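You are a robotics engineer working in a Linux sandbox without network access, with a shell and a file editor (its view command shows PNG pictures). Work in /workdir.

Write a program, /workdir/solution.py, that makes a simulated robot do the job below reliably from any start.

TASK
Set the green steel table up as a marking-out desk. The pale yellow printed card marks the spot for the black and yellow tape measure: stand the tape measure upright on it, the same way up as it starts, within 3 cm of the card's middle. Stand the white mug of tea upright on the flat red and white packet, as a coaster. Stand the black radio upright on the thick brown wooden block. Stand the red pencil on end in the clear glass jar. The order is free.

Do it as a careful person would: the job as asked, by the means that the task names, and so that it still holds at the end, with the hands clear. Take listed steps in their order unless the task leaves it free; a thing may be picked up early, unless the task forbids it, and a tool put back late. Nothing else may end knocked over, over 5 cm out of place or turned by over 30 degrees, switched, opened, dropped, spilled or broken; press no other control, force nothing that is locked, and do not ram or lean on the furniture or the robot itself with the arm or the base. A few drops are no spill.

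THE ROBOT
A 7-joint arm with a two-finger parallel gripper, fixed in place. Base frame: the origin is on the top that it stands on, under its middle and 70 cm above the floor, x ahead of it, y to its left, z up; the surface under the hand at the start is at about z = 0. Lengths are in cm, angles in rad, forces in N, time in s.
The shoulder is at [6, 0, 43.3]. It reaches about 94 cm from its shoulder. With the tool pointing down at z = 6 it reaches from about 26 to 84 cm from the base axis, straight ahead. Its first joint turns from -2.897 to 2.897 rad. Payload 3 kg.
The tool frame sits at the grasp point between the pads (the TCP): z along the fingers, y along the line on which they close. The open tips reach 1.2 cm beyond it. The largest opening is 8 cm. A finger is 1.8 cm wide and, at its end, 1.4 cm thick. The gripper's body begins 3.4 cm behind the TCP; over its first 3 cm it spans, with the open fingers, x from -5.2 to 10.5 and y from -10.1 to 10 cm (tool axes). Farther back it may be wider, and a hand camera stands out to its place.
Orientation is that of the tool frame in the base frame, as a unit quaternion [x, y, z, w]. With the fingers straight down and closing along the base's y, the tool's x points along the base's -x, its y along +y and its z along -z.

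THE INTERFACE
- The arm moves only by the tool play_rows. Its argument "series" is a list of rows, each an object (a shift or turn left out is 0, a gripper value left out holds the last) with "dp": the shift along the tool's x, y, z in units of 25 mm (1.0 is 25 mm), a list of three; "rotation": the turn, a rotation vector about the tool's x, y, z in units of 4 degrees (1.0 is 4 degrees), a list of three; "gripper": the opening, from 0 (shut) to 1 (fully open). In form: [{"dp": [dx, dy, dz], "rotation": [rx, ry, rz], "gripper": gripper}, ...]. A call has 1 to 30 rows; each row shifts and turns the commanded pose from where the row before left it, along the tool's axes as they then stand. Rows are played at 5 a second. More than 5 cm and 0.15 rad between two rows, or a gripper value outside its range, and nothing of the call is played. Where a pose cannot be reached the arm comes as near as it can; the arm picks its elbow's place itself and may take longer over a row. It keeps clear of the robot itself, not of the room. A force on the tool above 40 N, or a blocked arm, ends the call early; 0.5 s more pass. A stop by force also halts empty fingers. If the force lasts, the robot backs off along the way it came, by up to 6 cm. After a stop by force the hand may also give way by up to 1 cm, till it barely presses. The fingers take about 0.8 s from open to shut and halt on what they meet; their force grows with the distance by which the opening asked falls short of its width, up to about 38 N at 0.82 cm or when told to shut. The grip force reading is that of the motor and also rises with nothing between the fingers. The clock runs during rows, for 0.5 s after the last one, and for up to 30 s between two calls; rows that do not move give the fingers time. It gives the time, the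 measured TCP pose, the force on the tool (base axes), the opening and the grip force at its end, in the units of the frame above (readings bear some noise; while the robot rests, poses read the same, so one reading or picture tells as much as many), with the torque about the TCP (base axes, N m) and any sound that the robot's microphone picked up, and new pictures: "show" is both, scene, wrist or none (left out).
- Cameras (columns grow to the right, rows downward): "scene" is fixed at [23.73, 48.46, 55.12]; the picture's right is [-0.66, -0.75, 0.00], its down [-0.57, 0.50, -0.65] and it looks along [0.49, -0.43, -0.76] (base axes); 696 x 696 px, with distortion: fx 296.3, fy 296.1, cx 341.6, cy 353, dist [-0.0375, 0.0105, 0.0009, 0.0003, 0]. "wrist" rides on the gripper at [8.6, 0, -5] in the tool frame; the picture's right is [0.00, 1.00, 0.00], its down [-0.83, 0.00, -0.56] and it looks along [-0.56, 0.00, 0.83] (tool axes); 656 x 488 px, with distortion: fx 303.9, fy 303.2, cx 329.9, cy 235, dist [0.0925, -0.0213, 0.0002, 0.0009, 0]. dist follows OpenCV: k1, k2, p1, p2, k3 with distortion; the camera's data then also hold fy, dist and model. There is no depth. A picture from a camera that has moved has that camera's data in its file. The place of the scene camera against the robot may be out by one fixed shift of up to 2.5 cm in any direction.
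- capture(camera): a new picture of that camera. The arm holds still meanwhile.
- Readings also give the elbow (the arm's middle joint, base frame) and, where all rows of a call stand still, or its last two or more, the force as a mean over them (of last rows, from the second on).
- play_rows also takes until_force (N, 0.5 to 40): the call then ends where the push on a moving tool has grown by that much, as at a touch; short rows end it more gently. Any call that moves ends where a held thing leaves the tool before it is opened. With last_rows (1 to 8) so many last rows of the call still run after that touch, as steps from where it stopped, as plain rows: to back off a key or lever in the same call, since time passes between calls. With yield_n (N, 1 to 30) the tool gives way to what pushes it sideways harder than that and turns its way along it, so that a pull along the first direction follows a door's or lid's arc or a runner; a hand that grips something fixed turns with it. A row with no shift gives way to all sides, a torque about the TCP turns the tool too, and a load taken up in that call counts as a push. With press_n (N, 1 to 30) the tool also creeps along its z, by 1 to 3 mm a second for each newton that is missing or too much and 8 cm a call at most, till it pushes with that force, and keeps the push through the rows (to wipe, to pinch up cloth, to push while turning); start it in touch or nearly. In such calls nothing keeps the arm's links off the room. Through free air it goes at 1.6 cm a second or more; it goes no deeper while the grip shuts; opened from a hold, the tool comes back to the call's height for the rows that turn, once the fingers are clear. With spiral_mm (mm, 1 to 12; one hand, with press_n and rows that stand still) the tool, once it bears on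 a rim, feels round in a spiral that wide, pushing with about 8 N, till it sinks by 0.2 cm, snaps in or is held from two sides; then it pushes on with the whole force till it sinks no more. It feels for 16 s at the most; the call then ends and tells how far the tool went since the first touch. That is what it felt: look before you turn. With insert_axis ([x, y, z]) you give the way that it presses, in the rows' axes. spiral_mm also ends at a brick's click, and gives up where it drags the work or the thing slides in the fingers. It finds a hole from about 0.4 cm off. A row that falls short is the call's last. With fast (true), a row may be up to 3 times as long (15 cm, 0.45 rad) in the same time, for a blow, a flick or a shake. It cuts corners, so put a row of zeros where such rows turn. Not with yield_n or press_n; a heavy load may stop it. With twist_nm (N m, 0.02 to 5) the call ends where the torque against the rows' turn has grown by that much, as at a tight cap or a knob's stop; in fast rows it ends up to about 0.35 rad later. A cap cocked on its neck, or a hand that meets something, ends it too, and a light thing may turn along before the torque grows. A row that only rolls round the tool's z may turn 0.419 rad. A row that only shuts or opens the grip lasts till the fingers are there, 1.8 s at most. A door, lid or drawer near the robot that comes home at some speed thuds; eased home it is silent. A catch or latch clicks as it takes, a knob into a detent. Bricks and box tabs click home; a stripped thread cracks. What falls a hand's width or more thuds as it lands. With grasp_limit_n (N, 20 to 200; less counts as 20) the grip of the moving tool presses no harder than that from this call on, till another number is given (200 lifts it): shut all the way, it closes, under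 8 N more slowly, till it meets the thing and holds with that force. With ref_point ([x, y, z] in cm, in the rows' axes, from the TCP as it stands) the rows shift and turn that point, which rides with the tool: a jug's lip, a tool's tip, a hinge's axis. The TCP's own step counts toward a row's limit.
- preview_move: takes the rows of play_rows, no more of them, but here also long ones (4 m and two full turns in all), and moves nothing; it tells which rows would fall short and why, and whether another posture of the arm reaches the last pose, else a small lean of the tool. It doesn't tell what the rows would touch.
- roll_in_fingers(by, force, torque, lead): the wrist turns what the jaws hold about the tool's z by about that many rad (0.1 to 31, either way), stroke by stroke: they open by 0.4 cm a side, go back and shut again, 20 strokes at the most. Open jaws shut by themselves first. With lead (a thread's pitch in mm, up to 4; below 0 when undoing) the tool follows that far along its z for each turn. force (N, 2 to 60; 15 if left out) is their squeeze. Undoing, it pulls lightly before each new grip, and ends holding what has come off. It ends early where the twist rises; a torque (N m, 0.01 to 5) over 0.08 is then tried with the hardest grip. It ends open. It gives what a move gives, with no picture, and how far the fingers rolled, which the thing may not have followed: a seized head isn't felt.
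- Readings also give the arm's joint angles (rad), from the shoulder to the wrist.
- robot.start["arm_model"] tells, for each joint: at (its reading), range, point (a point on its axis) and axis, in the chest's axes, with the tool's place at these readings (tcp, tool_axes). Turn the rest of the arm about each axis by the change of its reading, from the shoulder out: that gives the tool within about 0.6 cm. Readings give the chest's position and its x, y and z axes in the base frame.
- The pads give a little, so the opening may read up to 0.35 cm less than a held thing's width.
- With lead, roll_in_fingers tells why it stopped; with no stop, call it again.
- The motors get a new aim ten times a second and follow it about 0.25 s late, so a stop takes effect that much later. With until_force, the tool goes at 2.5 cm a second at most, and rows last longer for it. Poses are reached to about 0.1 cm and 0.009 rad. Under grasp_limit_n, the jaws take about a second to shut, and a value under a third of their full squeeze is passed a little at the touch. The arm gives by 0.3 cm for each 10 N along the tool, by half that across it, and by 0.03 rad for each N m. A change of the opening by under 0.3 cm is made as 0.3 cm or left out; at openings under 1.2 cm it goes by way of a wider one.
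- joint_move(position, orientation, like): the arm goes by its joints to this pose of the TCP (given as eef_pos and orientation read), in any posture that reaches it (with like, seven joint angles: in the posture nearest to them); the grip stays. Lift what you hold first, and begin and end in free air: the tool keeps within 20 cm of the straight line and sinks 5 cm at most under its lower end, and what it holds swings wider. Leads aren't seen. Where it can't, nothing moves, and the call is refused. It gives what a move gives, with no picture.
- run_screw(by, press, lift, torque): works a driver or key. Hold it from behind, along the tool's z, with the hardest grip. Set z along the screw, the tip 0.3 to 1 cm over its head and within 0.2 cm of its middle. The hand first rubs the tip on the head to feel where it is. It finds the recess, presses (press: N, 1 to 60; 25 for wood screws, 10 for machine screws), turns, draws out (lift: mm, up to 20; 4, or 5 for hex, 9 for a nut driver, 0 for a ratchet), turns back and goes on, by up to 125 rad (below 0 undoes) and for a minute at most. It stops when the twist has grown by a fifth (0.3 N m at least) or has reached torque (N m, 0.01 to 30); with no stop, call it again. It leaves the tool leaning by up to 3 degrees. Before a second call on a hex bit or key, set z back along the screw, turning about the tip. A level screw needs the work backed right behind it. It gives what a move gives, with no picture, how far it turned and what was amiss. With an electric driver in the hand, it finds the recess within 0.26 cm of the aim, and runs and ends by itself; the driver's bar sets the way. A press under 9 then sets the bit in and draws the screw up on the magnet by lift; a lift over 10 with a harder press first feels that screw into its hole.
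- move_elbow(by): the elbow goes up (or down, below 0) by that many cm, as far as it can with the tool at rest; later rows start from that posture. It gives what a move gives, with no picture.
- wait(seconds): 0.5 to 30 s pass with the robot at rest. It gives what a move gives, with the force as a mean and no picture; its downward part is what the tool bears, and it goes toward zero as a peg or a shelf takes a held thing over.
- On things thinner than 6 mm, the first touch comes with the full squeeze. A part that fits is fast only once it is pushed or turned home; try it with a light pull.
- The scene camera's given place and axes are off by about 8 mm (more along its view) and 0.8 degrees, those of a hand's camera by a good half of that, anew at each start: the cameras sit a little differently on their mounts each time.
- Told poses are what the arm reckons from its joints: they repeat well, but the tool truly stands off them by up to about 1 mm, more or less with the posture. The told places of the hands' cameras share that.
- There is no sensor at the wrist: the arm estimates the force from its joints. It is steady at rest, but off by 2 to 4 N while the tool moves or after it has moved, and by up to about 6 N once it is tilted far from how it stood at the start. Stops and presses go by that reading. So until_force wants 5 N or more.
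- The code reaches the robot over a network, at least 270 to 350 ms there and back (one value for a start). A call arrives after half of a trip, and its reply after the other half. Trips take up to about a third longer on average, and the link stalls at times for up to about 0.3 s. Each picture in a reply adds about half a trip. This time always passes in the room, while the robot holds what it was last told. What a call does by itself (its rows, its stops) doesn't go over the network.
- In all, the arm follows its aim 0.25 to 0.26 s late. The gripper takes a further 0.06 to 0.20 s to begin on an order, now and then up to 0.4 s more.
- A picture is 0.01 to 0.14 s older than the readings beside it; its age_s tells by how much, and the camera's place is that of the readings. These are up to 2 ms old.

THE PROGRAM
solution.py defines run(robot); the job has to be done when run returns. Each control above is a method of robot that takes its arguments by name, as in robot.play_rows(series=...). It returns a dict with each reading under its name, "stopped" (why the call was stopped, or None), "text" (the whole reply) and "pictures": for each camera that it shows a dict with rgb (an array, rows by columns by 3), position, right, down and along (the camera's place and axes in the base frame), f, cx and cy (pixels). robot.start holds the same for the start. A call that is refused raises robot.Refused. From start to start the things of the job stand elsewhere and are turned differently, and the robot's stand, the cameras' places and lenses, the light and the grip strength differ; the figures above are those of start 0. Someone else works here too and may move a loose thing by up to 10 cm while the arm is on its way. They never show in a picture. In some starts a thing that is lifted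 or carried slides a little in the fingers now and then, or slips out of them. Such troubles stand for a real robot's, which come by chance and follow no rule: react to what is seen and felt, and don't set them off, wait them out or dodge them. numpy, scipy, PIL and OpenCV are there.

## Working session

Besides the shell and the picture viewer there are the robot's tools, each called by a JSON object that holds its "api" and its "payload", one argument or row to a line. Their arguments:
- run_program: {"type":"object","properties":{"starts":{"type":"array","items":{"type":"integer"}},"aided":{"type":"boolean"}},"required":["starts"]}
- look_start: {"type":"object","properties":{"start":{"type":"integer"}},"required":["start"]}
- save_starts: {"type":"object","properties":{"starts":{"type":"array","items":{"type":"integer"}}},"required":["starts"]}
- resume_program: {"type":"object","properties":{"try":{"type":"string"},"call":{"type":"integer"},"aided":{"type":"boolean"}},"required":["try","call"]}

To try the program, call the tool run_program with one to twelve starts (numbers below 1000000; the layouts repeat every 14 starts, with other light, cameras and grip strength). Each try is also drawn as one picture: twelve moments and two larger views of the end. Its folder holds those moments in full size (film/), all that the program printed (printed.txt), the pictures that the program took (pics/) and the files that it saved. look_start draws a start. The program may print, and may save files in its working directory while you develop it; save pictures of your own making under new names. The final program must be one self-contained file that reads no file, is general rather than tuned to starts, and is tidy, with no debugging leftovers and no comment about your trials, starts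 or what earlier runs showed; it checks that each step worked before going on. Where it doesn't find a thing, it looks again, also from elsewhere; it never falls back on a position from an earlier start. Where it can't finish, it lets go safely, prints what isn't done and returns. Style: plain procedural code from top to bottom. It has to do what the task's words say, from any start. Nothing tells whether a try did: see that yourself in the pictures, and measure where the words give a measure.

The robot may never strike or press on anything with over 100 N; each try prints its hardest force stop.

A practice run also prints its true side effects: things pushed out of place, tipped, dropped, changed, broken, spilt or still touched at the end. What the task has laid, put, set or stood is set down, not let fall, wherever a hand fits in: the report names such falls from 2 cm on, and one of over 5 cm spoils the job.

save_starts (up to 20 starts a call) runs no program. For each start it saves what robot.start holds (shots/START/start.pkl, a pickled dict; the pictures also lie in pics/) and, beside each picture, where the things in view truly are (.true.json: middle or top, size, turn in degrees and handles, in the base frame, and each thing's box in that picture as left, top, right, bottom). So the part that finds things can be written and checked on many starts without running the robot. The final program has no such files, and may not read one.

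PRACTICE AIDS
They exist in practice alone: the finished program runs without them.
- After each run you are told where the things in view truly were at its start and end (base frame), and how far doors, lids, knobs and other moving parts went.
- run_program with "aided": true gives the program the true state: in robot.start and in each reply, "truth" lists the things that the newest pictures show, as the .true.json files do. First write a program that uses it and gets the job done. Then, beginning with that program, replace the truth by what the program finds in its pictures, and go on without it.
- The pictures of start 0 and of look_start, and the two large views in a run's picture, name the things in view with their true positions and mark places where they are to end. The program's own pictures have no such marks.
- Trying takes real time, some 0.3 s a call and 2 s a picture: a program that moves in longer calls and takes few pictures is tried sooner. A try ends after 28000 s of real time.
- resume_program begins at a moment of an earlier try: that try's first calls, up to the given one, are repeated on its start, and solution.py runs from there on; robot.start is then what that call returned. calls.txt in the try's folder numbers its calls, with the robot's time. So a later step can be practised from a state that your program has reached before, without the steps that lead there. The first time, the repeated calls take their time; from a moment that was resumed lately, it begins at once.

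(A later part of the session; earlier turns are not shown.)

```bash
cd /workdir; cat src/40_plan.py; cat src/dev_log.py
```

```text
# ---------------------------------------------------------------------------
# Choosing grasps, places and the ways between them
# ---------------------------------------------------------------------------

TARGET = {"mug": "packet", "tape": "card", "pencil": "jar", "radio": "block"}
TOP = {"block": 6.0, "packet": 2.5, "card": 0.1, "jar": 0.4}
OPENING = {"radio": 3.6, "mug": 3.2, "tape": 6.2, "pencil": 2.9}
HOVER = 9.0
STATION_HEIGHT = 40.0
LEAST_ROOM = 0.5

# Things are carried low, so that a slip does little harm; each has a cost per cm of way and cm of further height.
LOW = 1.5
HEADROOM = 2.3
FALL_COST = {"mug": 0.03, "tape": 0.03, "pencil": 0.004, "radio": 0.002}
SHARES = np.linspace(0, 1, 17)


def degrees(first, last, step):
    return np.radians(np.arange(first, last + 1, step))


def tip_depth(tilt):
    """How far the fingertips reach below the TCP when the tool tilts about the line on which they close."""
    return 1.2 * np.cos(tilt) + 0.9 * abs(np.sin(tilt))


def grasp_choices(name):
    """Tool poses in the thing's frame, each with a cost."""
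    choices = []
    if name == "tape":
        # Fingers that come a little askew turn it straight as they shut.
        for flip, skew, pitch in product((0, np.pi), degrees(-24, 24, 8), degrees(-55, 55, 5)):
            grasp = shift(z=3.2) @ turn(z=flip + skew) @ DOWN @ turn(y=pitch) @ shift(z=-1.3)
            choices.append((grasp, abs(pitch) + 10 * abs(skew)))
    elif name == "radio":
        # Where there is room the fingers shut under the bar, which then hangs on them; else they pinch it.
        for along, flip, pitch, roll in product((0, -1.5, 1.5), (0, np.pi), degrees(-5, 10, 5), degrees(-15, 15, 5)):
            depth = 2.6 - tip_depth(pitch) - 2.4 * abs(roll)
            grasp = shift(along, 0, 18.4) @ turn(z=flip) @ turn(x=roll) @ shift(z=-depth) @ DOWN @ turn(y=pitch)
            choices.append((grasp, abs(along) + 3 * abs(pitch) + 14 * abs(roll)))
        for flip, pitch, roll in product((0, np.pi), degrees(-10, 20, 5), degrees(-30, 30, 10)):
            grasp = shift(z=18.4) @ turn(z=flip) @ turn(x=roll) @ DOWN @ turn(y=pitch) @ shift(z=0.3 - abs(pitch))
            choices.append((grasp, 16 + 2 * abs(pitch) + 5 * abs(roll)))
    elif name == "mug":
        for spot, flip, pitch in product(degrees(45, 315, 15), (0, np.pi), degrees(-40, 40, 10)):
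            grasp = turn(z=spot) @ shift(3.75, 0, 9.5) @ turn(z=np.pi / 2 + flip) @ DOWN
            depth = 2.3 - 2.1 * abs(pitch)
            choices.append((grasp @ shift(-0.3 * pitch, 0, depth) @ turn(y=pitch), 4 * abs(pitch)))
    elif name == "pencil":
        for end, flip, lean in product((0, np.pi), (0, np.pi), degrees(0, 35, 5)):
            spot = turn(z=end) @ shift(4.4 + np.sin(lean), 0, tip_depth(lean) + 0.17)
            choices.append((spot @ turn(y=lean) @ turn(z=flip) @ DOWN, end / 2 + 3 * abs(lean - 0.3)))
    return choices


def slide_choices(name):
    """Holds by which a thing can be slid out of a tight spot: the mug's handle, or shut fingertips on the pencil."""
    choices = []
    if name == "mug":
        for flip, lean, back in product((0, np.pi), degrees(30, 80, 5), (0, 0.4, 0.8)):
            grasp = shift(7.2, 0, 6.2) @ turn(y=lean) @ shift(z=back) @ turn(z=flip) @ DOWN
            choices.append((grasp, abs(lean - 0.9) + 2 * back ** 2))
    elif name == "pencil":
        for along, yaw, lean in product((-5.1, -2.5, 0, 2.5, 5.1), degrees(0, 340, 20), degrees(-44, 44, 11)):
            edge = 1.2 * np.sin(lean) - 0.9 * np.sign(lean) * np.cos(lean)
            grasp = shift(along) @ turn(z=yaw) @ shift(edge, 0, 0.6 + tip_depth(lean)) @ turn(y=lean) @ DOWN
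            choices.append((grasp, abs(lean) + 0.1 * abs(along)))
    return choices


def goal_choices(name, target_pose, grasp):
    """Poses in which the thing may end on its target, each with a cost."""
    base = target_pose @ shift(z=TOP[TARGET[name]])
    if name == "radio":
        return [(base @ shift(x, y) @ turn(z=flip + yaw), abs(x) + abs(y) + 12 * abs(yaw))
                for x, y, flip, yaw in product((0, -1.5, 1.5), (0, -1.5, 1.5), (0, np.pi), degrees(-7, 7, 7))
                if not (y and yaw)]
    upright = np.eye(4)
    if name == "pencil":
        upright = shift(z=5.5) @ turn(y=-np.sign(grasp[0, 3]) * np.pi / 2) @ shift(z=-0.4)
    return [(base @ turn(z=yaw) @ upright, 0.0) for yaw in degrees(0, 345, 15)]


def raised(poses, by):
    poses = poses.copy()
    poses[..., 2, 3] += by
    return poses


def backed_off(poses, by):
    """The poses drawn back, half upward and half along the fingers."""
    way = np.array([0, 0, 1.0]) - poses[..., :3, 2]
    poses = poses.copy()
    poses[..., :3, 3] += by * way / np.linalg.norm(way, axis=-1, keepdims=True)
    return poses


def station(poses):
    """The poses lifted clear of everything and drawn in to an easy reach."""
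    scale = np.clip(radius(poses), 42, 66) / radius(poses)
    poses = poses.copy()
    poses[..., :2, 3] = ARM["shoulder"][:2] + (poses[..., :2, 3] - ARM["shoulder"][:2]) * scale[..., None]
    poses[..., 2, 3] = STATION_HEIGHT
    return poses


def way_out(pose):
    """Corners of the empty hand's way from a grasp up to its station."""
    corners = [pose, backed_off(pose, 4.2)]
    for height in (pose[2, 3] + HOVER, 27.0):
        step = max(0.0, height - corners[-1][2, 3])
        corner = backed_off(corners[-1], step)
        inward = 0.4 * step * np.clip((radius(corner) - 70) / 8, 0, 1) * (corner[2, 3] > 18)
        corner[:2, 3] -= inward * (corner[:2, 3] - ARM["shoulder"][:2]) / radius(corner)
        corners.append(corner)
    return corners + [station(corners[-1])]


def line(a, b, shares):
    spin = rotation_between(a, b)
    poses = np.tile(a, (len(shares), 1, 1))
    poses[:, :3, :3] = a[:3, :3] @ Rotation.from_rotvec(np.outer(shares, spin)).as_matrix()
    poses[:, :3, 3] += np.outer(shares, b[:3, 3] - a[:3, 3])
    return poses


def sample(corners, count=3):
    return np.vstack([line(a, b, np.arange(1, count + 1) / count) for a, b in zip(corners, corners[1:])])


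def swing(plan, shares, height):
    """Tool poses along a plan's way round the robot, with the held thing's underside at that height."""
    a, b = plan["start"], plan["place"]
    yaw = plan["yaw"] + wrap(heading(b, 1) - heading(a, 1) - plan["yaw"])
    poses = line(a, turn(z=-yaw) @ b, shares)
    poses[:, :3, :3] = Rotation.from_rotvec(np.outer(shares, (0, 0, yaw))).as_matrix() @ poses[:, :3, :3]
    angle = azimuth(a) + shares * (azimuth(b) - azimuth(a))
    reach = radius(a) + shares * (radius(b) - radius(a))
    poses[:, :2, 3] = ARM["shoulder"][:2] + reach[:, None] * np.stack([np.cos(angle), np.sin(angle)], 1)
    poses[:, :2, 3] += np.outer(np.sin(np.pi * shares), plan["bow"])
    return raised(poses, height - apply(poses @ np.linalg.inv(plan["grasp"]), SURFACE[plan["name"]])[..., 2].min(1))


def bow_round(plan, things):
    """Bends a plan's way round what lies on the table; notes its length and its number of steps over bare table."""
    name, options = plan["name"], []
    way = (plan["place"] - plan["start"])[:2, 3]
    aside = way[::-1] * (1, -1) / max(np.linalg.norm(way), 12.0)
    poses = swing(dict(plan, bow=np.zeros(2)), SHARES, 0.0)
    shadow = apply(poses @ np.linalg.inv(plan["grasp"]), feet(name)) * (1, 1, 0)
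    for size in (0, -4, 4, -8, 8, -13, 13, -19, 19):
        bend = np.outer(np.sin(np.pi * SHARES), (*size * aside, 0))
        room = room_distance(shadow + bend[:, None], things, (name,)).min(1)
        places = poses[:, :3, 3] + bend
        reach = np.linalg.norm(places[:, :2] - ARM["shoulder"][:2], axis=1)
        if size == 0 or (reach.max() <= max(reach[0], reach[-1], 76) and reach.min() >= min(reach[0], reach[-1], 34)
                         and all(on_table(place, 6) for place in places[3:-3])):
            clear = np.append(room[1:] > np.clip(room[0] - 0.1, 0.3, 1.5), False).argmin()
            lengths = np.linalg.norm(np.diff(places[:, :2], axis=0), axis=1)
            options.append((lengths[clear:].sum() + 0.35 * abs(size), size, clear, lengths.sum()))
    _, size, clear, length = min(options)
    plan.update(bow=size * aside, clear=clear, length=length)


def rate(poses, things, name, grasps=None, target=None):
    """Joint angles for the poses and their costs, infinite where out of reach or too tight."""
    joints, reached = inverse(poses)
    cost = np.full(len(poses), np.inf)
    if reached.any():
        held = None if grasps is None else grasps[reached]
        room = clearance(poses[reached], joints[reached], things, name, held, target)
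        tightness = np.where(room > LEAST_ROOM, 0.8 * np.maximum(2.2 - room, 0) ** 2, np.inf)
        cost[reached] = strain(joints[reached]) + tightness
    return joints, cost


def follow(paths, joints, things, name, grasps=None, target=None):
    """The room at each pose of the paths (minus infinity where the arm cannot follow), and the joint angles there."""
    rooms, postures = [], []
    for poses in np.swapaxes(paths, 0, 1):
        before = joints
        joints, reached = inverse(poses, joints, 14)
        reached &= np.abs(joints - before).max(1) < 1.0
        rooms.append(np.where(reached, clearance(poses, joints, things, name, grasps, target), -np.inf))
        postures.append(joints)
    return np.stack(rooms, 1), np.stack(postures, 1)


def plan_picks(name, things, choices, batch=16):
    """Yields the grasps that the hand can come down to, in batches, the best first."""
    if choices:
        grasps, costs = (np.array(column) for column in zip(*choices))
        starts = things[name] @ grasps
        joints, cost = rate(starts, things, name)
        order = [i for i in np.argsort(cost + costs) if np.isfinite(cost[i])]
        for best in (order[k:k + batch] for k in range(0, len(order), batch)):
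            rooms, _ = follow(np.array([sample(way_out(starts[i]), 2) for i in best]), joints[best], things, name)
            yield [dict(name=name, grasp=grasps[i], start=starts[i], joints=joints[i], cost=cost[i] + costs[i])
                   for i, room in zip(best, rooms.min(1)) if room > LEAST_ROOM]


def plan_places(picks, things, target, spots, most):
    """The easiest pairs of a pick and a place, on the target or at one of the spots."""
    name = picks[0]["name"]
    plans = [dict(pick, goal=goal, target=target, cost=pick["cost"] + cost) for pick in picks
             for goal, cost in (goal_choices(name, things[target], pick["grasp"]) if target else spots)]
    places = np.array([plan["goal"] @ plan["grasp"] for plan in plans])
    joints, costs = rate(places, things, name, np.array([plan["grasp"] for plan in plans]), target)
    for plan, place, there, cost in zip(plans, places, joints, costs):
        twist = there[6] - plan["joints"][6]
        plan.update(place=place, cost=plan["cost"] + cost + 0.7 * abs(twist),
                    yaw=azimuth(place) - azimuth(plan["start"]) - twist)
    return sorted((plan for plan in plans if np.isfinite(plan["cost"])), key=lambda plan: plan["cost"])[:most]


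def plan_carry(picks, things, target, spots=(), slide=False, most=40):
    """Ways from the picks to their places, the best first: low as far as the table is clear, then stepping up."""
    plans = plan_places(picks, things, target, spots, most) if picks else []
    if not plans:
        return []
    name, good = plans[0]["name"], []
    others = {key: pose for key, pose in things.items() if key != name}
    low = 0.0 if slide else LOW + level_under(name, things[name], things)
    for plan in plans:
        bow_round(plan, things)
    joints, held = (np.array([plan[key] for plan in plans]) for key in ("joints", "grasp"))
    rooms, joints = follow(np.array([swing(plan, SHARES, low) for plan in plans]), joints, things, name, held)
    for plan, room, postures in zip(plans, rooms, joints):
        wanted = LEAST_ROOM if slide else min(room[0] - 0.1, 1.3)
        clear = min(plan["clear"], np.append(room[1:] > wanted, False).argmin()) * (room[0] > LEAST_ROOM)
        plan.update(low=low, step=SHARES[clear], halt=postures[clear] if clear else plan["joints"])
    if slide:
        return [dict(plan, lift=0.0) for plan in plans if plan["step"] == 1]
    lowest = max(low, HEADROOM + (8.7 if target == "jar" else TOP[target])) if target else low
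    for lift in lowest + np.array([0, 2.4, 5, 8, 12, 17, 23]):
        costs = [plan["cost"] + (lift - LOW) * FALL_COST[name] * (6 + plan["length"] * (1 - plan["step"]))
                 for plan in plans]
        if not plans or good and good[0]["cost"] < min(costs):
            break
        across = np.array([swing(plan, np.linspace(plan["step"], 1, 13), lift) for plan in plans])
        up = [sample([swing(plan, np.array([plan["step"]]), low)[0] if plan["step"] else plan["start"], way[0]])
              for plan, way in zip(plans, across)]
        down = [sample([way[-1], plan["place"]]) for plan, way in zip(plans, across)]
        out = [sample(way_out(plan["place"]), 2) for plan in plans]
        joints, held = (np.array([plan[key] for plan in plans]) for key in ("halt", "grasp"))
        clear = np.ones(len(plans), bool)
        for paths, setting, margin in ((up, (things, name, held, target), 0.0), (across, (things, name, held), 0.8),
                                       (down, (things, name, held, target), 0.0), (out, (others, name), 0.0)):
            rooms, postures = follow(np.array(paths), joints, *setting)
            clear, joints = clear & (rooms.min(1) > LEAST_ROOM + margin), postures[:, -1]
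        good += [dict(plan, lift=lift, cost=cost) for plan, cost, ok in zip(plans, costs, clear) if ok]
        good.sort(key=lambda plan: plan["cost"])
        plans = [plan for plan, ok in zip(plans, clear) if not ok]
    return good


def plan_job(name, things):
    """Ways to pick the thing up and set it on its target, the best first."""
    plans = []
    for picks in plan_picks(name, things, grasp_choices(name)):
        if plans and picks and plans[0]["cost"] < picks[0]["cost"] + 3.5:
            break
        plans = sorted(plans + plan_carry(picks, things, TARGET[name]), key=lambda plan: plan["cost"])
    return plans


def free_spots(name, things, yaws, most=24):
    """Clear, well reached poses on the table near the thing, each with a cost."""
    here, choices = grounded(things[name]), []
    places = [shift(*step) @ here for step in lattice(*[np.arange(-28, 29, 4)] * 2, (0,))]
    places = [place for place in places if on_table(place[:3, 3], 16 if name == "radio" else 8)]
    for yaw in yaws if places else ():
        spots = np.array(places) @ turn(z=yaw)
        room = room_distance(apply(spots, feet(name)), things, (name,)).min(1)
        cost = (0.16 * np.linalg.norm(spots[:, :2, 3] - here[:2, 3], axis=1) + 0.3 * np.maximum(8 - room, 0)
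                + 0.3 * np.maximum(np.abs(radius(spots) - 58) - 18, 0) + 0.3 * abs(yaw))
        choices += [(spots[i], cost[i]) for i in np.argsort(cost) if room[i] > 1.5][:most // len(yaws) + 4]
    return choices


def plan_detour(name, things):
    """A way to carry or slide a thing to a spot from which its job can be done."""
    for slide in (False, True):
        choices, yaws = (slide_choices(name), (0.0,)) if slide else (grasp_choices(name), degrees(-90, 90, 45))
        picks = next(filter(None, plan_picks(name, things, choices, 8)), [])
        spots, tried = free_spots(name, things, yaws), []
        for plan in plan_carry(picks, things, None, spots, slide, 80) if spots else ():
            if len(tried) < 10 and not any(near(plan["goal"], goal, 5, 0.5) for goal in tried):
                tried.append(plan["goal"])
                if plan_job(name, {**things, name: plan["goal"]}):
                    return [plan]
    return []


def plan_order(todo, things, known):
    """The cost of the easiest order of the jobs, the pencil early, and that order; known keeps what is worked out."""
    if todo and todo not in known:
        options = []
        for name in todo:
            plans = plan_job(name, things)
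            goal = plans[0]["goal"] if plans else goal_choices(name, things[TARGET[name]], shift(1))[0][0]
            cost, rest = plan_order(tuple(other for other in todo if other != name), {**things, name: goal}, known)
            waiting = 0.8 * ("pencil" in rest)
            options.append((cost + waiting + (plans[0]["cost"] if plans else 40), [name, *rest]))
        known[todo] = min(options)
    return known.get(todo, (0.0, []))
import pickle as _pk, time as _time, builtins as _b, traceback as _tb
_out=open('dev.txt','w')
def dprint(*a):
    _b.print(*a,file=_out,flush=True)
class _Log:
    def __init__(s, robot):
        s.r=robot; s.Refused=robot.Refused; s.start=robot.start; s.log=[('start',{},dict(robot.start))]; s.n=0
    def __getattr__(s,name):
        def call(**kw):
            s.n+=1
            try: r=getattr(s.r,name)(**kw)
            except s.Refused as e:
                dprint('   #%d'%s.n,name,'REFUSED',str(e)[:200]); raise
            c=dict(r)
            if c.get('pictures'): c['pictures']={k:dict({a:b for a,b in p.items() if a!='rgb'},png=cv2.imencode('.png',p['rgb'])[1]) for k,p in c['pictures'].items()}
            c['things']=dict(THINGS); c['n']=s.n
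            s.log.append((name,kw,c))
            if 'eef_pos' in r:
                extra=[l for l in r['text'].split('\n') if l.split(':')[0] not in('t','eef_pos','orientation','contact_force','torque','finger_gap','grip_force','joint angles','elbow','chest position','chest axes','mean force',"joints allow a turn about the tool's z of")]
                dprint('   #%d'%s.n,name[:5],len(kw.get('series',[])),kw.get('show',''),'t%.0f'%r['t'],r['eef_pos'],'F',r['contact_force'],'gap',r['finger_gap'],'q',np.round(r['joint angles'],1).tolist(),*( [r['stopped'].split('; the comm')[0]] if r['stopped'] else []),*[e[:160] for e in extra if not r['stopped'] or r['stopped'] not in e])
            elif name=='preview_move' and 'every row' not in r['text']: dprint('   #%d'%s.n,name,r['text'][:300])
            return r
        return call
def _p(P): return '(%.1f %.1f %.1f y%.0f)'%(*P[:3,3],np.degrees(heading(P)))
def _trace(fname,fmt):
    f=globals()[fname]
    def g(*a,**k):
        r=f(*a,**k); t=fmt(r,*a,**k)
        if t: dprint(t)
        return r
    globals()[fname]=g
_track=track
def track(name,views,closely=True):
    old=THINGS.get(name); was=name in SURE
    f=fit(name,old,views,THINGS)[1:] if old is not None and not is_standing(name) else (0,0)
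    _track(name,views,closely)
    if name in THINGS and (closely or was and name not in SURE or old is not THINGS[name]): dprint('  track%s %s %s q%.2f s%.2f %s'%('' if closely else '(side)',name,'sure' if name in SURE else 'UNSURE',*f,_p(THINGS[name])))
_trace('locate',lambda r,name,*a: '  LOCATE %s %s %s'%(name,r,_p(THINGS[name]) if r else '') if r or len(a)<2 else None)
_trace('choose_plan',lambda p,*a: 'PLAN '+('NONE of %d'%len(a[1]) if p is None else '%s->%s c%.1f g%s ax%s lift%.0f place%s'%(p['name'],p['target'],p['cost'],p['grasp'][:3,3].round(1),p['grasp'][:3,2].round(2),p['lift'],_p(p['place']))))
_trace('pick_up',lambda r,robot,p,s: 'PICK %s %s'%(p['name'],r))
_trace('carry',lambda r,robot,p,t: 'CARRY %s->%s %s dz %.2f'%(p['name'],p['target'],r,NOW['tool'][2,3]-p['place'][2,3]))
_trace('has_slid',lambda r,*a: 'SLID' if r else None)
_trace('plan_anew',lambda p,*a: 'ANEW '+('none' if not p else '%s len%.0f'%(p['target'],p['length'])))
_trace('still_held',lambda r,robot,p: None if r else 'LOST '+p['name'])
_trace('calibrate',lambda r,v: 'MOUNT %d %s'%(len(v),(MOUNT*np.repeat([1,57.3,1,57.3,1000],(3,3,3,3,2))).round(2).tolist()))
_trace('do_job',lambda r,robot,name,tries: 'JOB %s try %d in_place %s cpu %.0f'%(name,tries,in_place(name),_time.process_time()))
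_run=run
def run(robot):
    L=_Log(robot)
    try: _run(L)
    except Exception: dprint(_tb.format_exc()); raise
    finally: _pk.dump(L.log,open('log.pkl','wb')); _pk.dump((MOUNT,TABLE,THINGS),open('state.pkl','wb'))
```

```bash
cd /workdir; cat src/25_shapes.py; cat u74.py; cat u71.py; cat u7.py
```

```text
# ---------------------------------------------------------------------------
# Finding things
# ---------------------------------------------------------------------------

def box(x, y, low, high, bevel=0.0):
    """The corners of a box with these half sizes and heights, its edges rounded by the bevel."""
    cuts = bevel * np.array([*(1 - np.eye(3)), *(0.3 + 0.7 * np.eye(3))]) if bevel else np.zeros((1, 3))
    corners = [lattice((-1, 1), (-1, 1), (-1, 1)) * (np.array([x, y, (high - low) / 2]) - cut) for cut in cuts]
    return np.vstack(corners) + (0, 0, (high + low) / 2)


DOME = [(-3.4, 0), (3.4, 0)] + [(3.4 * np.cos(a), 3.2 + 3.4 * np.sin(a)) for a in np.linspace(0, np.pi, 11)]
MUG_HANDLE = np.array([(4.9, 0, 8.1), (6, 0, 8), (6.9, 0, 7), (7.1, 0, 5.7),
                       (6.8, 0, 4.4), (5.9, 0, 3.1), (4.9, 0, 2.6)])

# The convex body by which each thing is known, in its own frame, and the smaller parts that stand out from it.
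BODY = {
    "radio": box(12.8, 4.2, 0.9, 15.55, 1.6),
    "block": box(14, 7, 0, 6),
    "packet": box(5.5, 5.5, 0, 2.5),
    "mug": np.vstack([ring(3.65, 0), ring(4.05, 9.55)]),
    "tape": np.array([(x, y, z) for x, z in DOME for y in (-1.6, 1.6)]),
    "card": box(6.35, 3.8, 0, 0.1),
    "pencil": box(5.5, 0.65, 0, 0.8, 0.25),
    "jar": ring(3.17, 0.3),
}
PARTS = {"radio": box(9.6, 0.7, 15, 19.1), "mug": box(1.9, 0.8, 2, 8.6) + (5.7, 0, 0),
         "jar": np.vstack([ring(3.5, 0), ring(3.5, 9)])}
FAINT = ("card", "jar")
PLATE = lattice(np.linspace(-20.5, 16, 6), np.linspace(-15, 22.5, 6), (0, 10.3))


def likeness(view, name):
    """How well each pixel's colour suits the thing, from -1 to 1."""
    if name not in view:
        light, red, yellow = np.moveaxis(view["colour"], 2, 0)
        is_grey = np.minimum((-0.13 - yellow) / 0.05, (0.1 - red) / 0.04)
        is_black = np.minimum((-0.158 - yellow - 0.19 * light) / 0.075, (0.12 - red) / 0.04)
        is_tea = np.minimum((red - 0.06) / 0.04, (-0.5 - light) / 0.2)
        is_yellow = np.minimum((yellow - 0.15) / 0.07, (0.25 - red) / 0.05)
        is_glossy_red = np.minimum.reduce([(light - 0.12) / 0.06, (red - 0.145) / 0.035, (-0.02 - yellow) / 0.03])
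        rules = {
            "radio": np.minimum(is_black, (0.38 - light) / 0.12),
            "block": np.minimum.reduce([(red - 0.1 - 0.4 * np.clip(yellow, -0.15, 0.03)) / 0.04, (0.33 - red) / 0.05,
                                        (0.16 - yellow) / 0.05]),
            "packet": np.maximum(is_grey, (red - 0.24) / 0.1),
            "mug": np.maximum(is_grey, is_tea),
            "tape": np.maximum(np.minimum(is_black, -light / 0.12), is_yellow),
            "card": np.minimum((light - 0.24) / 0.18, (0.09 - red) / 0.04),
            "pencil": np.maximum((red - 0.32) / 0.12, is_glossy_red),
            "jar": np.minimum.reduce([(-0.13 - yellow - 0.08 * light) / 0.04, (0.45 - np.abs(light + 0.05)) / 0.1,
                                      (0.01 - red) / 0.03]),
        }
        for key, rule in rules.items():
            view[key] = cv2.morphologyEx(np.clip(rule, -1, 1).astype(np.float32), cv2.MORPH_CLOSE, np.ones((3, 3)))
    return view[name]


def pixel_values(image, pixels):
    pixels = np.clip(pixels, -9, 9999).astype(np.float32)
    return cv2.remap(image, pixels.reshape(len(pixels), -1, 2), None, cv2.INTER_LINEAR).reshape(pixels.shape[:-1])


def unhidden(view, name, things, bottom):
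    """The pixels in which neither the robot nor another thing may hide a thing that stands at that height."""
    free, matrix = view["free"].copy(), projection(view)
    paint(free, matrix, PLATE, 0, 2)
    for other, pose in things.items():
        if other != name and (name, other) != ("pencil", "jar"):
            for body in (apply(pose, shapes[other]) for shapes in (BODY, PARTS) if other in shapes):
                if body[:, 2].max() > bottom + 0.3:
                    paint(free, matrix, body, 0, 2)
    return free.astype(np.float32)


def outline(matrix, body, count=64):
    """Points along the outline of a convex body as a camera sees it, and the outward ways in the picture."""
    pixels, depth = project(matrix, body)
    body, pixels = body[depth > 1.5], pixels[depth > 1.5]
    if len(body) < 4:
        return np.zeros((0, 3)), np.zeros((0, 2))
    first = cv2.convexHull(pixels.astype(np.float32), returnPoints=False)[:, 0]
    second = np.roll(first, -1)
    ends = np.append(0, np.cumsum(np.linalg.norm(body[second] - body[first], axis=1)))
    side, share = np.divmod(np.interp((np.arange(count) + 0.5) / count * ends[-1], ends, np.arange(len(ends))), 1)
    first, second = first[side.astype(int)], second[side.astype(int)]
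    way = pixels[second] - pixels[first]
    way = way[:, ::-1] * (1, -1) / np.maximum(np.linalg.norm(way, axis=1, keepdims=True), 1e-6)
    return body[first] + share[:, None] * (body[second] - body[first]), way


def find_edges(view, free, name, pose, reach):
    """Seeks the edge across a thing's outline: points in sight, their ways and pixel sizes, offsets and strengths."""
    matrix = projection(view)
    points, ways = outline(matrix, apply(pose, BODY[name]))
    pixels, depth = project(matrix, points)
    if len(points):
        across = pixels[:, None] + np.arange(-4, 5, 2)[:, None] * ways[:, None]
        rays = camera_pose(view)[:3, 3] - points
        steep = rays[:, 2] / np.linalg.norm(rays, axis=1) > (0.45 if name in FAINT else 0.15)
        shown = steep & (pixel_values(free, across).min(1) > 0.9)
        points, ways, pixels, depth = points[shown], ways[shown], pixels[shown], depth[shown]
    if not len(points):
        return points, ways, depth, depth, depth
    size = depth / view["lens"][0, 0]
    step = np.clip(reach / size / 8, 1.0 if name == "jar" else 0.6, 4)
    across = pixels[:, None] + (np.arange(-11, 12) * step[:, None])[..., None] * ways[:, None]
    kernel = np.float32([[1, 1, 1, 0, -1, -1, -1]]) / 3
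    drop = cv2.filter2D(pixel_values(likeness(view, name), across), -1, kernel)
    drop = (drop * cv2.erode(pixel_values(free, across), np.ones((1, 7))))[:, 3:-3]
    best = np.argmax(drop * (1 - 0.4 * (np.arange(-8, 9) / 8) ** 2), 1)
    peak = np.maximum(drop - 0.6 * drop[np.arange(len(best)), best][:, None], 0)
    peak = peak * (np.abs(np.arange(17) - best[:, None]) < 3) + 1e-6
    offset = peak @ np.arange(-8, 9) / peak.sum(1) * step * size
    return points, ways, size, offset, drop[np.arange(len(best)), best]


def fit(name, pose, views, things):
    """Slides and turns the thing on its level to fit the views: its pose, how well it agrees, how much is in sight."""
    frees = [unhidden(view, name, things, pose[2, 3]) for view in views]
    for reach in (2.0, 1.2, 0.7, 0.5):
        normal, pull = 4 * np.eye(3), np.zeros(3)
        nudges = pose @ np.array([shift(x=0.01), shift(y=0.01), turn(z=0.0015)]) @ np.linalg.inv(pose)
        for view, free in zip(views, frees):
            points, ways, size, offset, strength = find_edges(view, free, name, pose, reach)
            slide = project(projection(view), apply(nudges, points))[0] - project(projection(view), points)[0]
            slope = (slide * ways).sum(2) * size / 0.01
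            weight = np.clip(strength - 0.4, 0, 1) / (1 + (2.5 * offset / reach) ** 2) / (0.01 + size ** 2)
            normal += slope * weight @ slope.T
            pull += slope * weight @ offset
        x, y, spin = np.clip(np.linalg.solve(normal, pull), -reach, reach)
        pose = pose @ shift(x, y) @ turn(z=0.0 if name in ("mug", "jar") else 0.15 * spin)
    return (pose, *agreement(name, pose, views, frees))


def agreement(name, pose, views, frees):
    """How well the views bear a pose out, from 0 to 1, and how many whole outlines they show together."""
    middle, score, total, sight = apply(pose, BODY[name]).mean(0), 0.0, 1e-9, 0.0
    for view, free in zip(views, frees):
        points, _, size, offset, strength = find_edges(view, free, name, pose, 0.6)
        if len(points):
            inner = project(projection(view), middle + np.array([0.4, 0.75])[:, None, None] * (points - middle))[0]
            shown, alike = pixel_values(free, inner), pixel_values(likeness(view, name), inner)
            filled = (1.7 + np.sum(shown * np.clip(alike + 0.6, 0, 1))) / (2 + shown.sum())
            edged = np.clip((strength - 0.2) / 0.5, 0, 1) * (np.abs(offset) < 0.25 + 1.5 * size)
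            weight = 1 / (0.1 + size)
            score, total, sight = score + filled * weight @ edged, total + weight.sum(), sight + len(points) / 64
    faint = name in FAINT or name == "mug" and pose[2, 3] > 1
    return score / total * (1.3 if faint else 1.0), sight


def candidates(name, views, things, bottom, within=None, count=4):
    """The places on the table where the colours seen from above best match the thing's footprint."""
    heights = np.linspace(*np.percentile(BODY[name][:, 2], (0, 100)), 11)[[1, 5, 8]] + bottom
    filled, seen = 0.0, 1e-3
    for view in views:
        free = unhidden(view, name, things, bottom)
        shown = np.array([from_above(view, free, z, 2) for z in heights])
        layers = [from_above(view, np.where(free > 0, likeness(view, name), 1), z, 2) for z in heights]
        weight = shown.mean(0) ** 3 * np.minimum(sharpness(view, 2), 6)
        filled, seen = filled + weight * np.where(shown > 0.5, layers, 1).min(0), seen + weight
    filled = (filled / (seen + 0.3)).astype(np.float32)
    middle, scores = 36, []
    yaws = np.arange(1 if name in ("mug", "jar") else 18) * np.pi / 18
    for yaw in yaws:
        corners = apply(turn(z=yaw), BODY[name])[:, 1::-1] / (2 * CELL) + middle
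        inside = np.zeros((2 * middle + 1,) * 2, np.float32)
        cv2.fillConvexPoly(inside, cv2.convexHull(np.round(corners * 8).astype(np.int32)), 1, shift=3)
        around = cv2.dilate(inside, np.ones((9, 9))) - cv2.dilate(inside, np.ones((3, 3)))
        inside = cv2.erode(inside, np.ones((1, 1) if name == "pencil" else (3, 3)))
        scores.append(cv2.filter2D(filled, -1, inside / inside.sum() - 0.7 * around / around.sum()))
    best, poses = np.max(scores, 0) * table_cells(11 if name in ("radio", "block") else 3), []
    if within:
        places = cell_places(2 * np.moveaxis(np.indices(best.shape), 0, 2))
        best *= np.linalg.norm(places - things[name][:2, 3], axis=2) < within
    while len(poses) < count and best.max() > 0.3:
        i, j = np.unravel_index(best.argmax(), best.shape)
        poses.append(shift(*cell_places((2 * i, 2 * j)), bottom) @ turn(z=yaws[np.argmax([s[i, j] for s in scores])]))
        cv2.circle(best, (int(j), int(i)), 8, 0, -1)
    return poses
from u7 import *
import re
L,TH=views_of('031',205)
for r in L:
    if r.get('n') in (85,86): print(r['text'][:700],'\n')
    if r.get('n')==83: cv2.imwrite('v/a.png',r['pictures']['wrist']['rgb'][...,::-1])
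# the radio's release in all recent runs
for f in sorted(glob.glob('runs/02[6-9]_start*/dev.txt')+glob.glob('runs/03*_start*/dev.txt')):
    t=open(f).read(); 
    for m in re.finditer(r'CARRY radio->\w+ True dz (\S+)\n(.*)\n(.*)\n(.*)\n',t):
        pre=t[:m.start()]; un=re.findall(r'F \[.*?, .*?, (.*?)\] gap (\S+).*\nPICK radio True',pre)[-1]
        last=re.findall(r'play_ \d+  t\d+ \[.*?, .*?, (.*?)\] F \[.*?, .*?, (.*?)\]',pre)[-1]
        o=[re.search(r'\[.*?, .*?, (.*?)\] F \[.*?, .*?, (.*?)\] gap (\S+)',m[k]) for k in (2,3)]
        u=float(un[0]); z=float(last[0])
        print(f[5:17],'L%-2d'%(int(re.search(r'start(\d+)',f)[1])%14),'gap',un[1],'dz',m[1],'F1 %5.1f'%(float(last[1])-u),'| dz2 %5.2f F2 %5.1f'%(float(o[0][1])-z,float(o[0][2])-u),'| open dz %5.2f F %5.1f'%(float(o[1][1])-z,float(o[1][2])-u),'STOP' if 'stopped' in m[3] else '','CATCH' if 'stopped' in m[4] else '')
from u7 import *
L,TH=views_of('027',178)
o=[]
for r in L:
    if r.get('n') in (41,43):
        T=r['things']
        for cam in ('wrist','scene'):
            v=read_view(cam,r)
            for P in (T['pencil'],shift(49.6,-28.5)@turn(z=np.radians(73))):
                print(r['n'],cam,P[:2,3].round(1),np.round(fit('pencil',P,[v],T)[1:],2))
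            im=show(v).copy()
            free=unhidden(v,'pencil',T,0)
            im=(im*(0.5+0.5*free[...,None])).astype(np.uint8)
            px,_=project(projection(v),apply(T['pencil'],BODY['pencil']))
            lk=cv2.cvtColor(((likeness(v,'pencil')+1)*127).astype(np.uint8),cv2.COLOR_GRAY2BGR)
            cv2.polylines(lk,[cv2.convexHull(px.astype(np.int32))],True,(255,0,255))
            if cam=='scene':
                c=px.mean(0).astype(int); im=cv2.resize(im[c[1]-61:c[1]+61,c[0]-82:c[0]+82],(656,488)); lk=cv2.resize(lk[c[1]-61:c[1]+61,c[0]-82:c[0]+82],(656,488))
            o+= [cv2.resize(im,None,fx=.6,fy=.6),cv2.resize(lk,None,fx=.6,fy=.6)]
mont(o,4,'v/a.png')
from lib import *
def views_of(run,s):
    L=load(run,s); reset(L[0]); M,T,TH=pickle.load(open(f'runs/{run}_start{s}/state.pkl','rb')); MOUNT[:]=np.r_[M['wrist'],M['scene'],0,0] if isinstance(M,dict) else M; TABLE.update(T)
    return L,TH
def crop(v,n,P,label,size=110,things={}):
    px,dep=project(projection(v),apply(P,np.vstack([BODY[n],PARTS.get(n,BODY[n])])))
    c=(px.max(0)+px.min(0))/2; h=max(np.ptp(px,axis=0).max()*.75,25); px=px[:len(BODY[n])]
    if dep.min()<2 or not(0<c[0]<v['free'].shape[1] and 0<c[1]<v['free'].shape[0]): return None
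    A=np.float32([[size/h,0,size-c[0]*size/h],[0,size/h,size-c[1]*size/h]])
    a=cv2.warpAffine(show(v)//np.where(v['free']>0,1,2).astype(np.uint8)[...,None],A,(2*size,2*size),flags=cv2.INTER_CUBIC)
    b=cv2.cvtColor(cv2.warpAffine(((likeness(v,n)+1)*127).astype(np.uint8),A,(2*size,2*size)),cv2.COLOR_GRAY2BGR)
    cv2.polylines(b,[cv2.convexHull((px@A[:,:2].T+A[:,2]).astype(np.int32))],True,(255,0,255))
    cv2.putText(b,label,(3,14),0,.5,(0,255,0)); return np.vstack([a,b])
if __name__=='__main__':
  o=[]
  for s,J in ((3,shift(55.6,35.3)),(5,shift(38.5,54.9))):
    L,TH=views_of('007',s); oo=[]
    for r in L:
        for cam in r.get('pictures') or ():
            v=read_view(cam,r); T=r.get('things') or {}; P,q,sight=fit('jar',J,[v],T)
            if sight>.5 and q<.55: oo.append(crop(v,'jar',J,'%d #%d %s q%.2f'%(s,r.get('n',0),cam[0],q)))
    oo=[x for x in oo if x is not None]; print(s,len(oo)); o+=oo[::max(1,len(oo)//8)][:8]
  mont(o,8,'v/a.png')
```

```bash
cd /workdir; cp -r src src_v7; OMP_NUM_THREADS=1 python u74.py | tail -50 | cut -c1-130; grep -n "" runs/031_start205/dev.txt | sed -n '/PICK radio True/,/JOB radio/p' | cut -c1-220 | head -50
```

```text
026_start167 L13 gap 0.0 dz 0.58 F1  -5.3 | dz2 -0.75 F2   5.0 | open dz -0.76 F   0.0  
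026_start168 L0  gap 0.0 dz -0.27 F1   2.2 | dz2 -0.01 F2   2.6 | open dz  0.14 F   4.7  
026_start169 L1  gap 0.0 dz -0.28 F1  -1.3 | dz2 -0.01 F2  -1.1 | open dz -0.01 F   0.6  
026_start170 L2  gap 0.0 dz -0.15 F1   0.9 | dz2  0.00 F2   1.0 | open dz -0.01 F   0.4  
026_start171 L3  gap 0.0 dz -0.27 F1   6.4 | dz2 -0.01 F2   6.8 | open dz  0.15 F   9.2  
026_start172 L4  gap 0.0 dz -0.29 F1  -0.1 | dz2  0.00 F2   0.2 | open dz  0.00 F   0.0  
026_start173 L5  gap 0.0 dz -0.46 F1   9.2 | dz2 -0.02 F2   7.9 | open dz  0.36 F  12.9  CATCH
026_start174 L6  gap 0.0 dz -0.19 F1  -1.4 | dz2  0.02 F2  -2.5 | open dz  0.00 F  -2.6  
026_start175 L7  gap 0.0 dz 0.48 F1  -7.3 | dz2 -0.66 F2   5.4 | open dz -0.58 F   1.3  
026_start176 L8  gap 0.0 dz -0.28 F1  -0.4 | dz2  0.00 F2   0.4 | open dz  0.00 F  -0.1  
027_start177 L9  gap 0.0 dz -0.26 F1   0.3 | dz2  0.00 F2   0.2 | open dz -0.03 F  -1.6  
027_start178 L10 gap 0.0 dz -0.26 F1  -0.1 | dz2  0.00 F2  -0.5 | open dz  0.01 F  -0.9  
027_start179 L11 gap 0.0 dz 0.12 F1  -1.6 | dz2 -0.33 F2   2.5 | open dz -0.33 F   0.8  
027_start180 L12 gap 1.19 dz 0.37 F1 -10.0 | dz2 -0.27 F2 -11.7 | open dz -0.16 F  -1.3  
027_start181 L13 gap 0.0 dz 0.43 F1  -7.5 | dz2 -0.70 F2   6.1 | open dz -0.69 F  -1.2  
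027_start182 L0  gap 0.0 dz -0.36 F1   4.4 | dz2 -0.01 F2   6.3 | open dz  0.15 F   9.7  
027_start183 L1  gap 0.0 dz -0.26 F1   1.5 | dz2 -0.01 F2   1.4 | open dz  0.00 F   1.2  
027_start184 L2  gap 0.0 dz -0.25 F1   1.0 | dz2  0.00 F2   0.3 | open dz  0.00 F  -0.1  
027_start185 L3  gap 0.0 dz -0.17 F1   4.2 | dz2 -0.26 F2   7.8 | open dz -0.09 F  11.6  
027_start186 L4  gap 0.0 dz -0.28 F1   2.2 | dz2  0.01 F2  -0.2 | open dz  0.00 F   0.4  
027_start187 L5  gap 0.0 dz -0.33 F1   7.3 | dz2 -0.15 F2  10.2 | open dz  0.19 F  15.0  CATCH
027_start188 L6  gap 0.0 dz -0.30 F1   0.6 | dz2  0.00 F2   0.9 | open dz  0.00 F   0.3  
028_start178 L10 gap 0.0 dz -0.25 F1   1.2 | dz2  0.00 F2   0.6 | open dz  0.00 F   0.1  
028_start181 L13 gap 0.0 dz 0.53 F1  -5.2 | dz2 -0.82 F2   3.4 | open dz -0.82 F  -1.1  
028_start189 L7  gap 0.0 dz 0.20 F1  -2.7 | dz2 -0.54 F2   9.8 | open dz -0.31 F   6.8  
028_start190 L8  gap 0.0 dz -0.26 F1  -0.9 | dz2  0.00 F2  -0.6 | open dz  0.00 F  -1.7  
028_start191 L9  gap 0.0 dz -0.22 F1   1.0 | dz2  0.00 F2  -0.3 | open dz  0.00 F  -0.3  
028_start192 L10 gap 0.0 dz -0.30 F1  -2.8 | dz2  0.00 F2  -1.8 | open dz  0.00 F  -2.3  
028_start193 L11 gap 0.0 dz 0.15 F1  -1.3 | dz2 -0.37 F2   2.2 | open dz -0.36 F   1.1  
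028_start194 L12 gap 1.1 dz -0.10 F1  -6.8 | dz2 -0.33 F2  -0.5 | open dz  0.02 F   7.1  
029_start0/d L0  gap 0.0 dz -0.12 F1   2.5 | dz2 -0.25 F2   5.3 | open dz -0.09 F   7.6  
029_start1/d L1  gap 0.0 dz -0.23 F1   0.9 | dz2  0.00 F2  -0.1 | open dz  0.00 F  -0.7  
029_start10/ L10 gap 0.0 dz -0.31 F1  -0.6 | dz2  0.01 F2  -0.5 | open dz  0.00 F  -0.3  
029_start13/ L13 gap 0.0 dz 0.64 F1  -6.0 | dz2 -0.80 F2   3.9 | open dz -0.88 F   3.3  
030_start10/ L10 gap 0.0 dz -0.30 F1  -0.1 | dz2  0.00 F2  -0.4 | open dz -0.01 F   0.7  
030_start13/ L13 gap 0.0 dz 0.58 F1  -6.3 | dz2 -0.73 F2   5.4 | open dz -0.73 F   0.1  
030_start2/d L2  gap 0.0 dz -0.25 F1   2.1 | dz2  0.00 F2   1.4 | open dz  0.01 F   1.1  
030_start7/d L7  gap 0.0 dz 0.27 F1  -1.8 | dz2 -0.57 F2   8.8 | open dz -0.47 F   6.1  
031_start195 L13 gap 0.0 dz 0.79 F1  -5.7 | dz2 -1.02 F2  -0.8 | open dz -1.03 F  -2.1  
031_start196 L0  gap 0.0 dz -0.16 F1   0.8 | dz2 -0.23 F2   3.9 | open dz -0.08 F   5.4  
031_start197 L1  gap 0.0 dz -0.21 F1   1.3 | dz2 -0.01 F2   0.9 | open dz -0.01 F   0.4  
031_start198 L2  gap 0.0 dz -0.38 F1  -0.1 | dz2  0.01 F2  -0.5 | open dz  0.01 F  -0.9  
031_start199 L3  gap 0.0 dz -0.36 F1   7.7 | dz2  0.00 F2   8.0 | open dz  0.13 F  11.0  
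031_start200 L4  gap 0.0 dz -0.25 F1   0.5 | dz2  0.01 F2   0.8 | open dz  0.00 F   0.2  
031_start201 L5  gap 1.06 dz -0.47 F1  -2.0 | dz2 -0.01 F2  -0.7 | open dz  0.31 F   2.6  CATCH
031_start202 L6  gap 0.0 dz -0.25 F1  -0.3 | dz2  0.00 F2   1.1 | open dz  0.00 F   0.6  
031_start203 L7  gap 0.0 dz 0.44 F1   2.5 | dz2 -0.63 F2   2.0 | open dz -0.65 F   6.6  
031_start204 L8  gap 0.0 dz -0.30 F1  -1.7 | dz2  0.00 F2  -0.6 | open dz  0.00 F  -0.9  
031_start205 L9  gap 0.0 dz -0.32 F1   2.2 | dz2 -0.03 F2   2.6 | open dz -0.02 F   2.4 STOP CATCH
031_start206 L10 gap 0.0 dz -0.25 F1  -0.6 | dz2  0.00 F2  -0.4 | open dz  0.01 F  -1.1  
110:PICK radio True
111:   #75 play_ 4  t231 [40.25, 1.29, 18.18] F [1.0, -0.8, -11.3] gap 0.0 q [0.1, 0.0, -0.0, 2.9, -0.0, 0.2, -1.7]
112:   #76 play_ 10  t233 [50.0, -6.36, 18.19] F [0.7, -1.7, -10.4] gap 0.0 q [-0.1, 0.2, -0.1, 2.6, 0.1, 0.4, -2.0]
113:   #77 play_ 1 both t234 [50.01, -6.33, 18.2] F [0.9, -1.6, -10.4] gap 0.0 q [-0.1, 0.2, -0.1, 2.6, 0.1, 0.3, -2.0]
114:  track block sure q0.99 s0.91 (69.4 -15.8 0.0 y106)
115:   #78 play_ 14  t239 [49.95, -6.33, 27.39] F [0.4, -0.5, -8.1] gap 0.0 q [-0.1, -0.0, -0.1, 2.6, 0.0, 0.6, -2.0]
116:   #79 play_ 16  t243 [69.43, -15.85, 27.38] F [0.8, -2.5, -10.0] gap 0.0 q [-0.2, 0.5, -0.1, 1.8, 0.1, 0.9, -2.1]
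117:   #80 play_ 1 both t244 [69.42, -15.84, 27.38] F [0.7, -2.5, -10.0] gap 0.0 q [-0.2, 0.5, -0.1, 1.8, 0.1, 0.9, -2.1]
118:  track block sure q1.00 s0.66 (69.5 -15.7 0.0 y106)
119:   #81 play_ 6  t246 [69.44, -15.75, 25.07] F [0.1, -0.7, -10.2] gap 0.0 q [-0.2, 0.5, -0.1, 1.8, 0.1, 0.8, -2.1]
120:   #82 play_ 30  t251 [69.52, -15.79, 22.68] F [3.0, 0.2, 2.6] gap 0.0 q [-0.2, 0.6, -0.1, 1.8, 0.1, 0.8, -2.1] stopped in row 21: the force on the tool changed by as much as was asked
121:   #83 play_ 1 both t252 [69.52, -15.78, 22.68] F [3.0, 0.0, 2.5] gap 0.0 q [-0.2, 0.6, -0.1, 1.8, 0.1, 0.8, -2.1]
122:  track block sure q0.99 s0.62 (69.6 -15.7 0.0 y106)
123:CARRY radio->block True dz -0.32
124:   #84 play_ 8  t255 [69.6, -15.76, 22.65] F [2.5, -0.2, 3.0] gap 0.0 q [-0.2, 0.6, -0.1, 1.8, 0.1, 0.8, -2.1] stopped in row 6: the force on the tool changed by as much as was asked
125:   #85 play_ 3  t256 [69.47, -15.76, 22.66] F [2.0, -2.3, 2.8] gap 3.6 q [-0.2, 0.6, -0.1, 1.8, 0.1, 0.8, -2.1] stopped in row 1: the force on the tool passed its limit at 40 N (the readings are from after the stop) 
126:   #86 play_ 7  t258 [69.55, -15.73, 23.14] F [2.8, -0.5, 0.8] gap 0.53 q [-0.2, 0.6, -0.1, 1.8, 0.1, 0.8, -2.1] stopped in row 3: the force on the tool changed by as much as was asked stops so far: 1, the hardest at
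127:   #87 play_ 6  t260 [69.48, -15.75, 22.64] F [-1.4, -0.3, 10.1] gap 0.47 q [-0.2, 0.6, -0.1, 1.8, 0.1, 0.8, -2.1] stops so far: 1, the hardest at 40 N
128:   #88 play_ 4  t261 [68.85, -15.93, 22.75] F [3.6, 1.9, 9.9] gap 0.59 q [-0.2, 0.6, -0.1, 1.8, 0.1, 0.7, -2.1] stops so far: 1, the hardest at 40 N
129:   #89 play_ 7  t263 [68.53, -16.05, 22.8] F [1.0, 0.7, -0.3] gap 0.52 q [-0.2, 0.6, -0.1, 1.8, 0.1, 0.8, -2.1] stopped in row 3: the force on the tool changed by as much as was asked stops so far: 1, the hardest at 
130:   #90 play_ 4  t264 [68.72, -16.03, 22.77] F [0.4, 3.3, 7.8] gap 0.55 q [-0.2, 0.6, -0.1, 1.8, 0.1, 0.8, -2.1] stops so far: 1, the hardest at 40 N
131:   #91 play_ 7  t267 [70.53, -15.58, 22.74] F [-4.9, 0.3, 10.3] gap 0.61 q [-0.2, 0.6, -0.1, 1.8, 0.0, 0.8, -2.1] stops so far: 1, the hardest at 40 N
132:   #92 play_ 7  t268 [70.55, -15.52, 23.09] F [1.4, -1.2, 0.0] gap 0.49 q [-0.2, 0.6, -0.1, 1.8, 0.0, 0.8, -2.1] stopped in row 3: the force on the tool changed by as much as was asked stops so far: 1, the hardest at
133:   #93 play_ 6  t270 [70.6, -15.49, 22.64] F [-2.4, -0.9, 7.5] gap 0.47 q [-0.2, 0.6, -0.1, 1.8, 0.0, 0.8, -2.1] stops so far: 1, the hardest at 40 N
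134:   #94 play_ 9  t273 [68.25, -16.13, 23.15] F [3.0, 2.0, 12.5] gap 0.59 q [-0.2, 0.5, -0.1, 1.9, 0.1, 0.7, -2.1] stops so far: 1, the hardest at 40 N
135:   #95 play_ 7  t275 [67.93, -16.31, 23.18] F [0.2, -1.8, -5.3] gap 0.52 q [-0.2, 0.5, -0.1, 1.9, 0.0, 0.8, -2.1] stopped in row 4: the force on the tool changed by as much as was asked stops so far: 1, the hardest a
136:   #96 play_ 7  t277 [67.98, -16.26, 22.63] F [0.6, 0.5, 6.2] gap 0.47 q [-0.2, 0.5, -0.1, 1.9, 0.0, 0.7, -2.1] stops so far: 1, the hardest at 40 N
137:   #97 play_ 11  t280 [71.39, -15.36, 23.24] F [-2.1, -1.7, 14.2] gap 0.64 q [-0.2, 0.6, -0.1, 1.7, 0.0, 0.8, -2.1] stops so far: 1, the hardest at 40 N
138:   #98 play_ 7  t282 [71.34, -15.25, 23.19] F [1.9, -0.2, -4.2] gap 0.52 q [-0.2, 0.6, -0.0, 1.7, 0.0, 0.8, -2.1] stopped in row 4: the force on the tool changed by as much as was asked stops so far: 1, the hardest a
139:   #99 play_ 7  t284 [71.38, -15.25, 22.69] F [4.4, -1.2, 5.0] gap 0.55 q [-0.2, 0.6, -0.0, 1.7, 0.0, 0.8, -2.1] stops so far: 1, the hardest at 40 N
140:   #100 play_ 6  t286 [69.84, -15.65, 22.92] F [3.3, 2.7, 11.4] gap 0.55 q [-0.2, 0.6, -0.0, 1.8, 0.0, 0.8, -2.1] stops so far: 1, the hardest at 40 N
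141:   #101 play_ 11  t289 [69.57, -15.62, 39.84] F [0.6, 0.0, -9.2] gap 0.49 q [-0.2, 0.3, -0.0, 1.7, 0.0, 1.1, -2.1] stops so far: 1, the hardest at 40 N
142:   #102 joint 0  t292 [67.39, -17.91, 39.66] F [-0.1, 0.0, -8.7] gap 0.49 q [-0.2, 0.4, -0.0, 1.6, -0.2, 1.2, -1.0] stops so far: 1, the hardest at 40 N
143:   #103 play_ 1 both t293 [67.4, -17.91, 39.64] F [0.0, 0.4, -8.7] gap 0.49 q [-0.2, 0.4, -0.0, 1.6, -0.2, 1.2, -1.0] stops so far: 1, the hardest at 40 N
144:  track radio UNSURE q0.07 s2.00 (69.5 -15.7 6.0 y106)
145:  LOCATE radio False 
146:   #104 joint 0  t298 [70.25, -12.81, 39.71] F [1.2, -0.7, -9.3] gap 0.49 q [-0.2, 0.4, -0.0, 1.7, 0.2, 1.1, 1.5] stops so far: 1, the hardest at 40 N
147:   #105 play_ 1 wrist t299 [70.28, -12.78, 39.61] F [1.2, -0.8, -9.4] gap 0.49 q [-0.2, 0.4, -0.0, 1.7, 0.2, 1.1, 1.5] stops so far: 1, the hardest at 40 N
148:  track radio UNSURE q0.15 s0.91 (69.5 -15.7 6.0 y106)
149:  LOCATE radio False 
150:   #106 joint 0  t304 [50.3, -21.32, 39.67] F [0.6, -0.9, -9.1] gap 0.49 q [-0.4, -0.0, -0.0, 2.2, -0.1, 1.2, -0.6] stops so far: 1, the hardest at 40 N
151:   #107 play_ 1 wrist t305 [50.31, -21.32, 39.65] F [0.6, -1.0, -9.1] gap 0.49 q [-0.4, -0.0, -0.0, 2.2, -0.1, 1.2, -0.6] stops so far: 1, the hardest at 40 N
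152:  track radio UNSURE q0.08 s0.77 (69.5 -15.7 6.0 y106)
153:  LOCATE radio False 
154:   #108 joint 0  t308 [56.46, -28.66, 39.56] F [-0.4, -0.6, -9.4] gap 0.49 q [-0.4, 0.2, -0.1, 1.9, -0.2, 1.2, -1.0] stops so far: 1, the hardest at 40 N
155:   #109 play_ 1 wrist t309 [56.42, -28.67, 39.66] F [0.7, -2.1, -8.7] gap 0.52 q [-0.4, 0.2, -0.1, 1.9, -0.2, 1.2, -1.0] stops so far: 1, the hardest at 40 N
156:  track radio UNSURE q0.05 s0.81 (69.5 -15.7 6.0 y106)
157:  LOCATE radio False 
158:   #110 joint 0  t313 [56.36, 1.53, 39.62] F [0.5, 0.7, -8.2] gap 0.51 q [-0.1, 0.0, 0.1, 2.1, 0.1, 1.2, 0.5] stops so far: 1, the hardest at 40 N
159:   #111 play_ 1 wrist t314 [56.37, 1.49, 39.62] F [0.9, 1.2, -8.0] gap 0.49 q [-0.1, 0.0, 0.1, 2.1, 0.1, 1.2, 0.5] stops so far: 1, the hardest at 40 N
```

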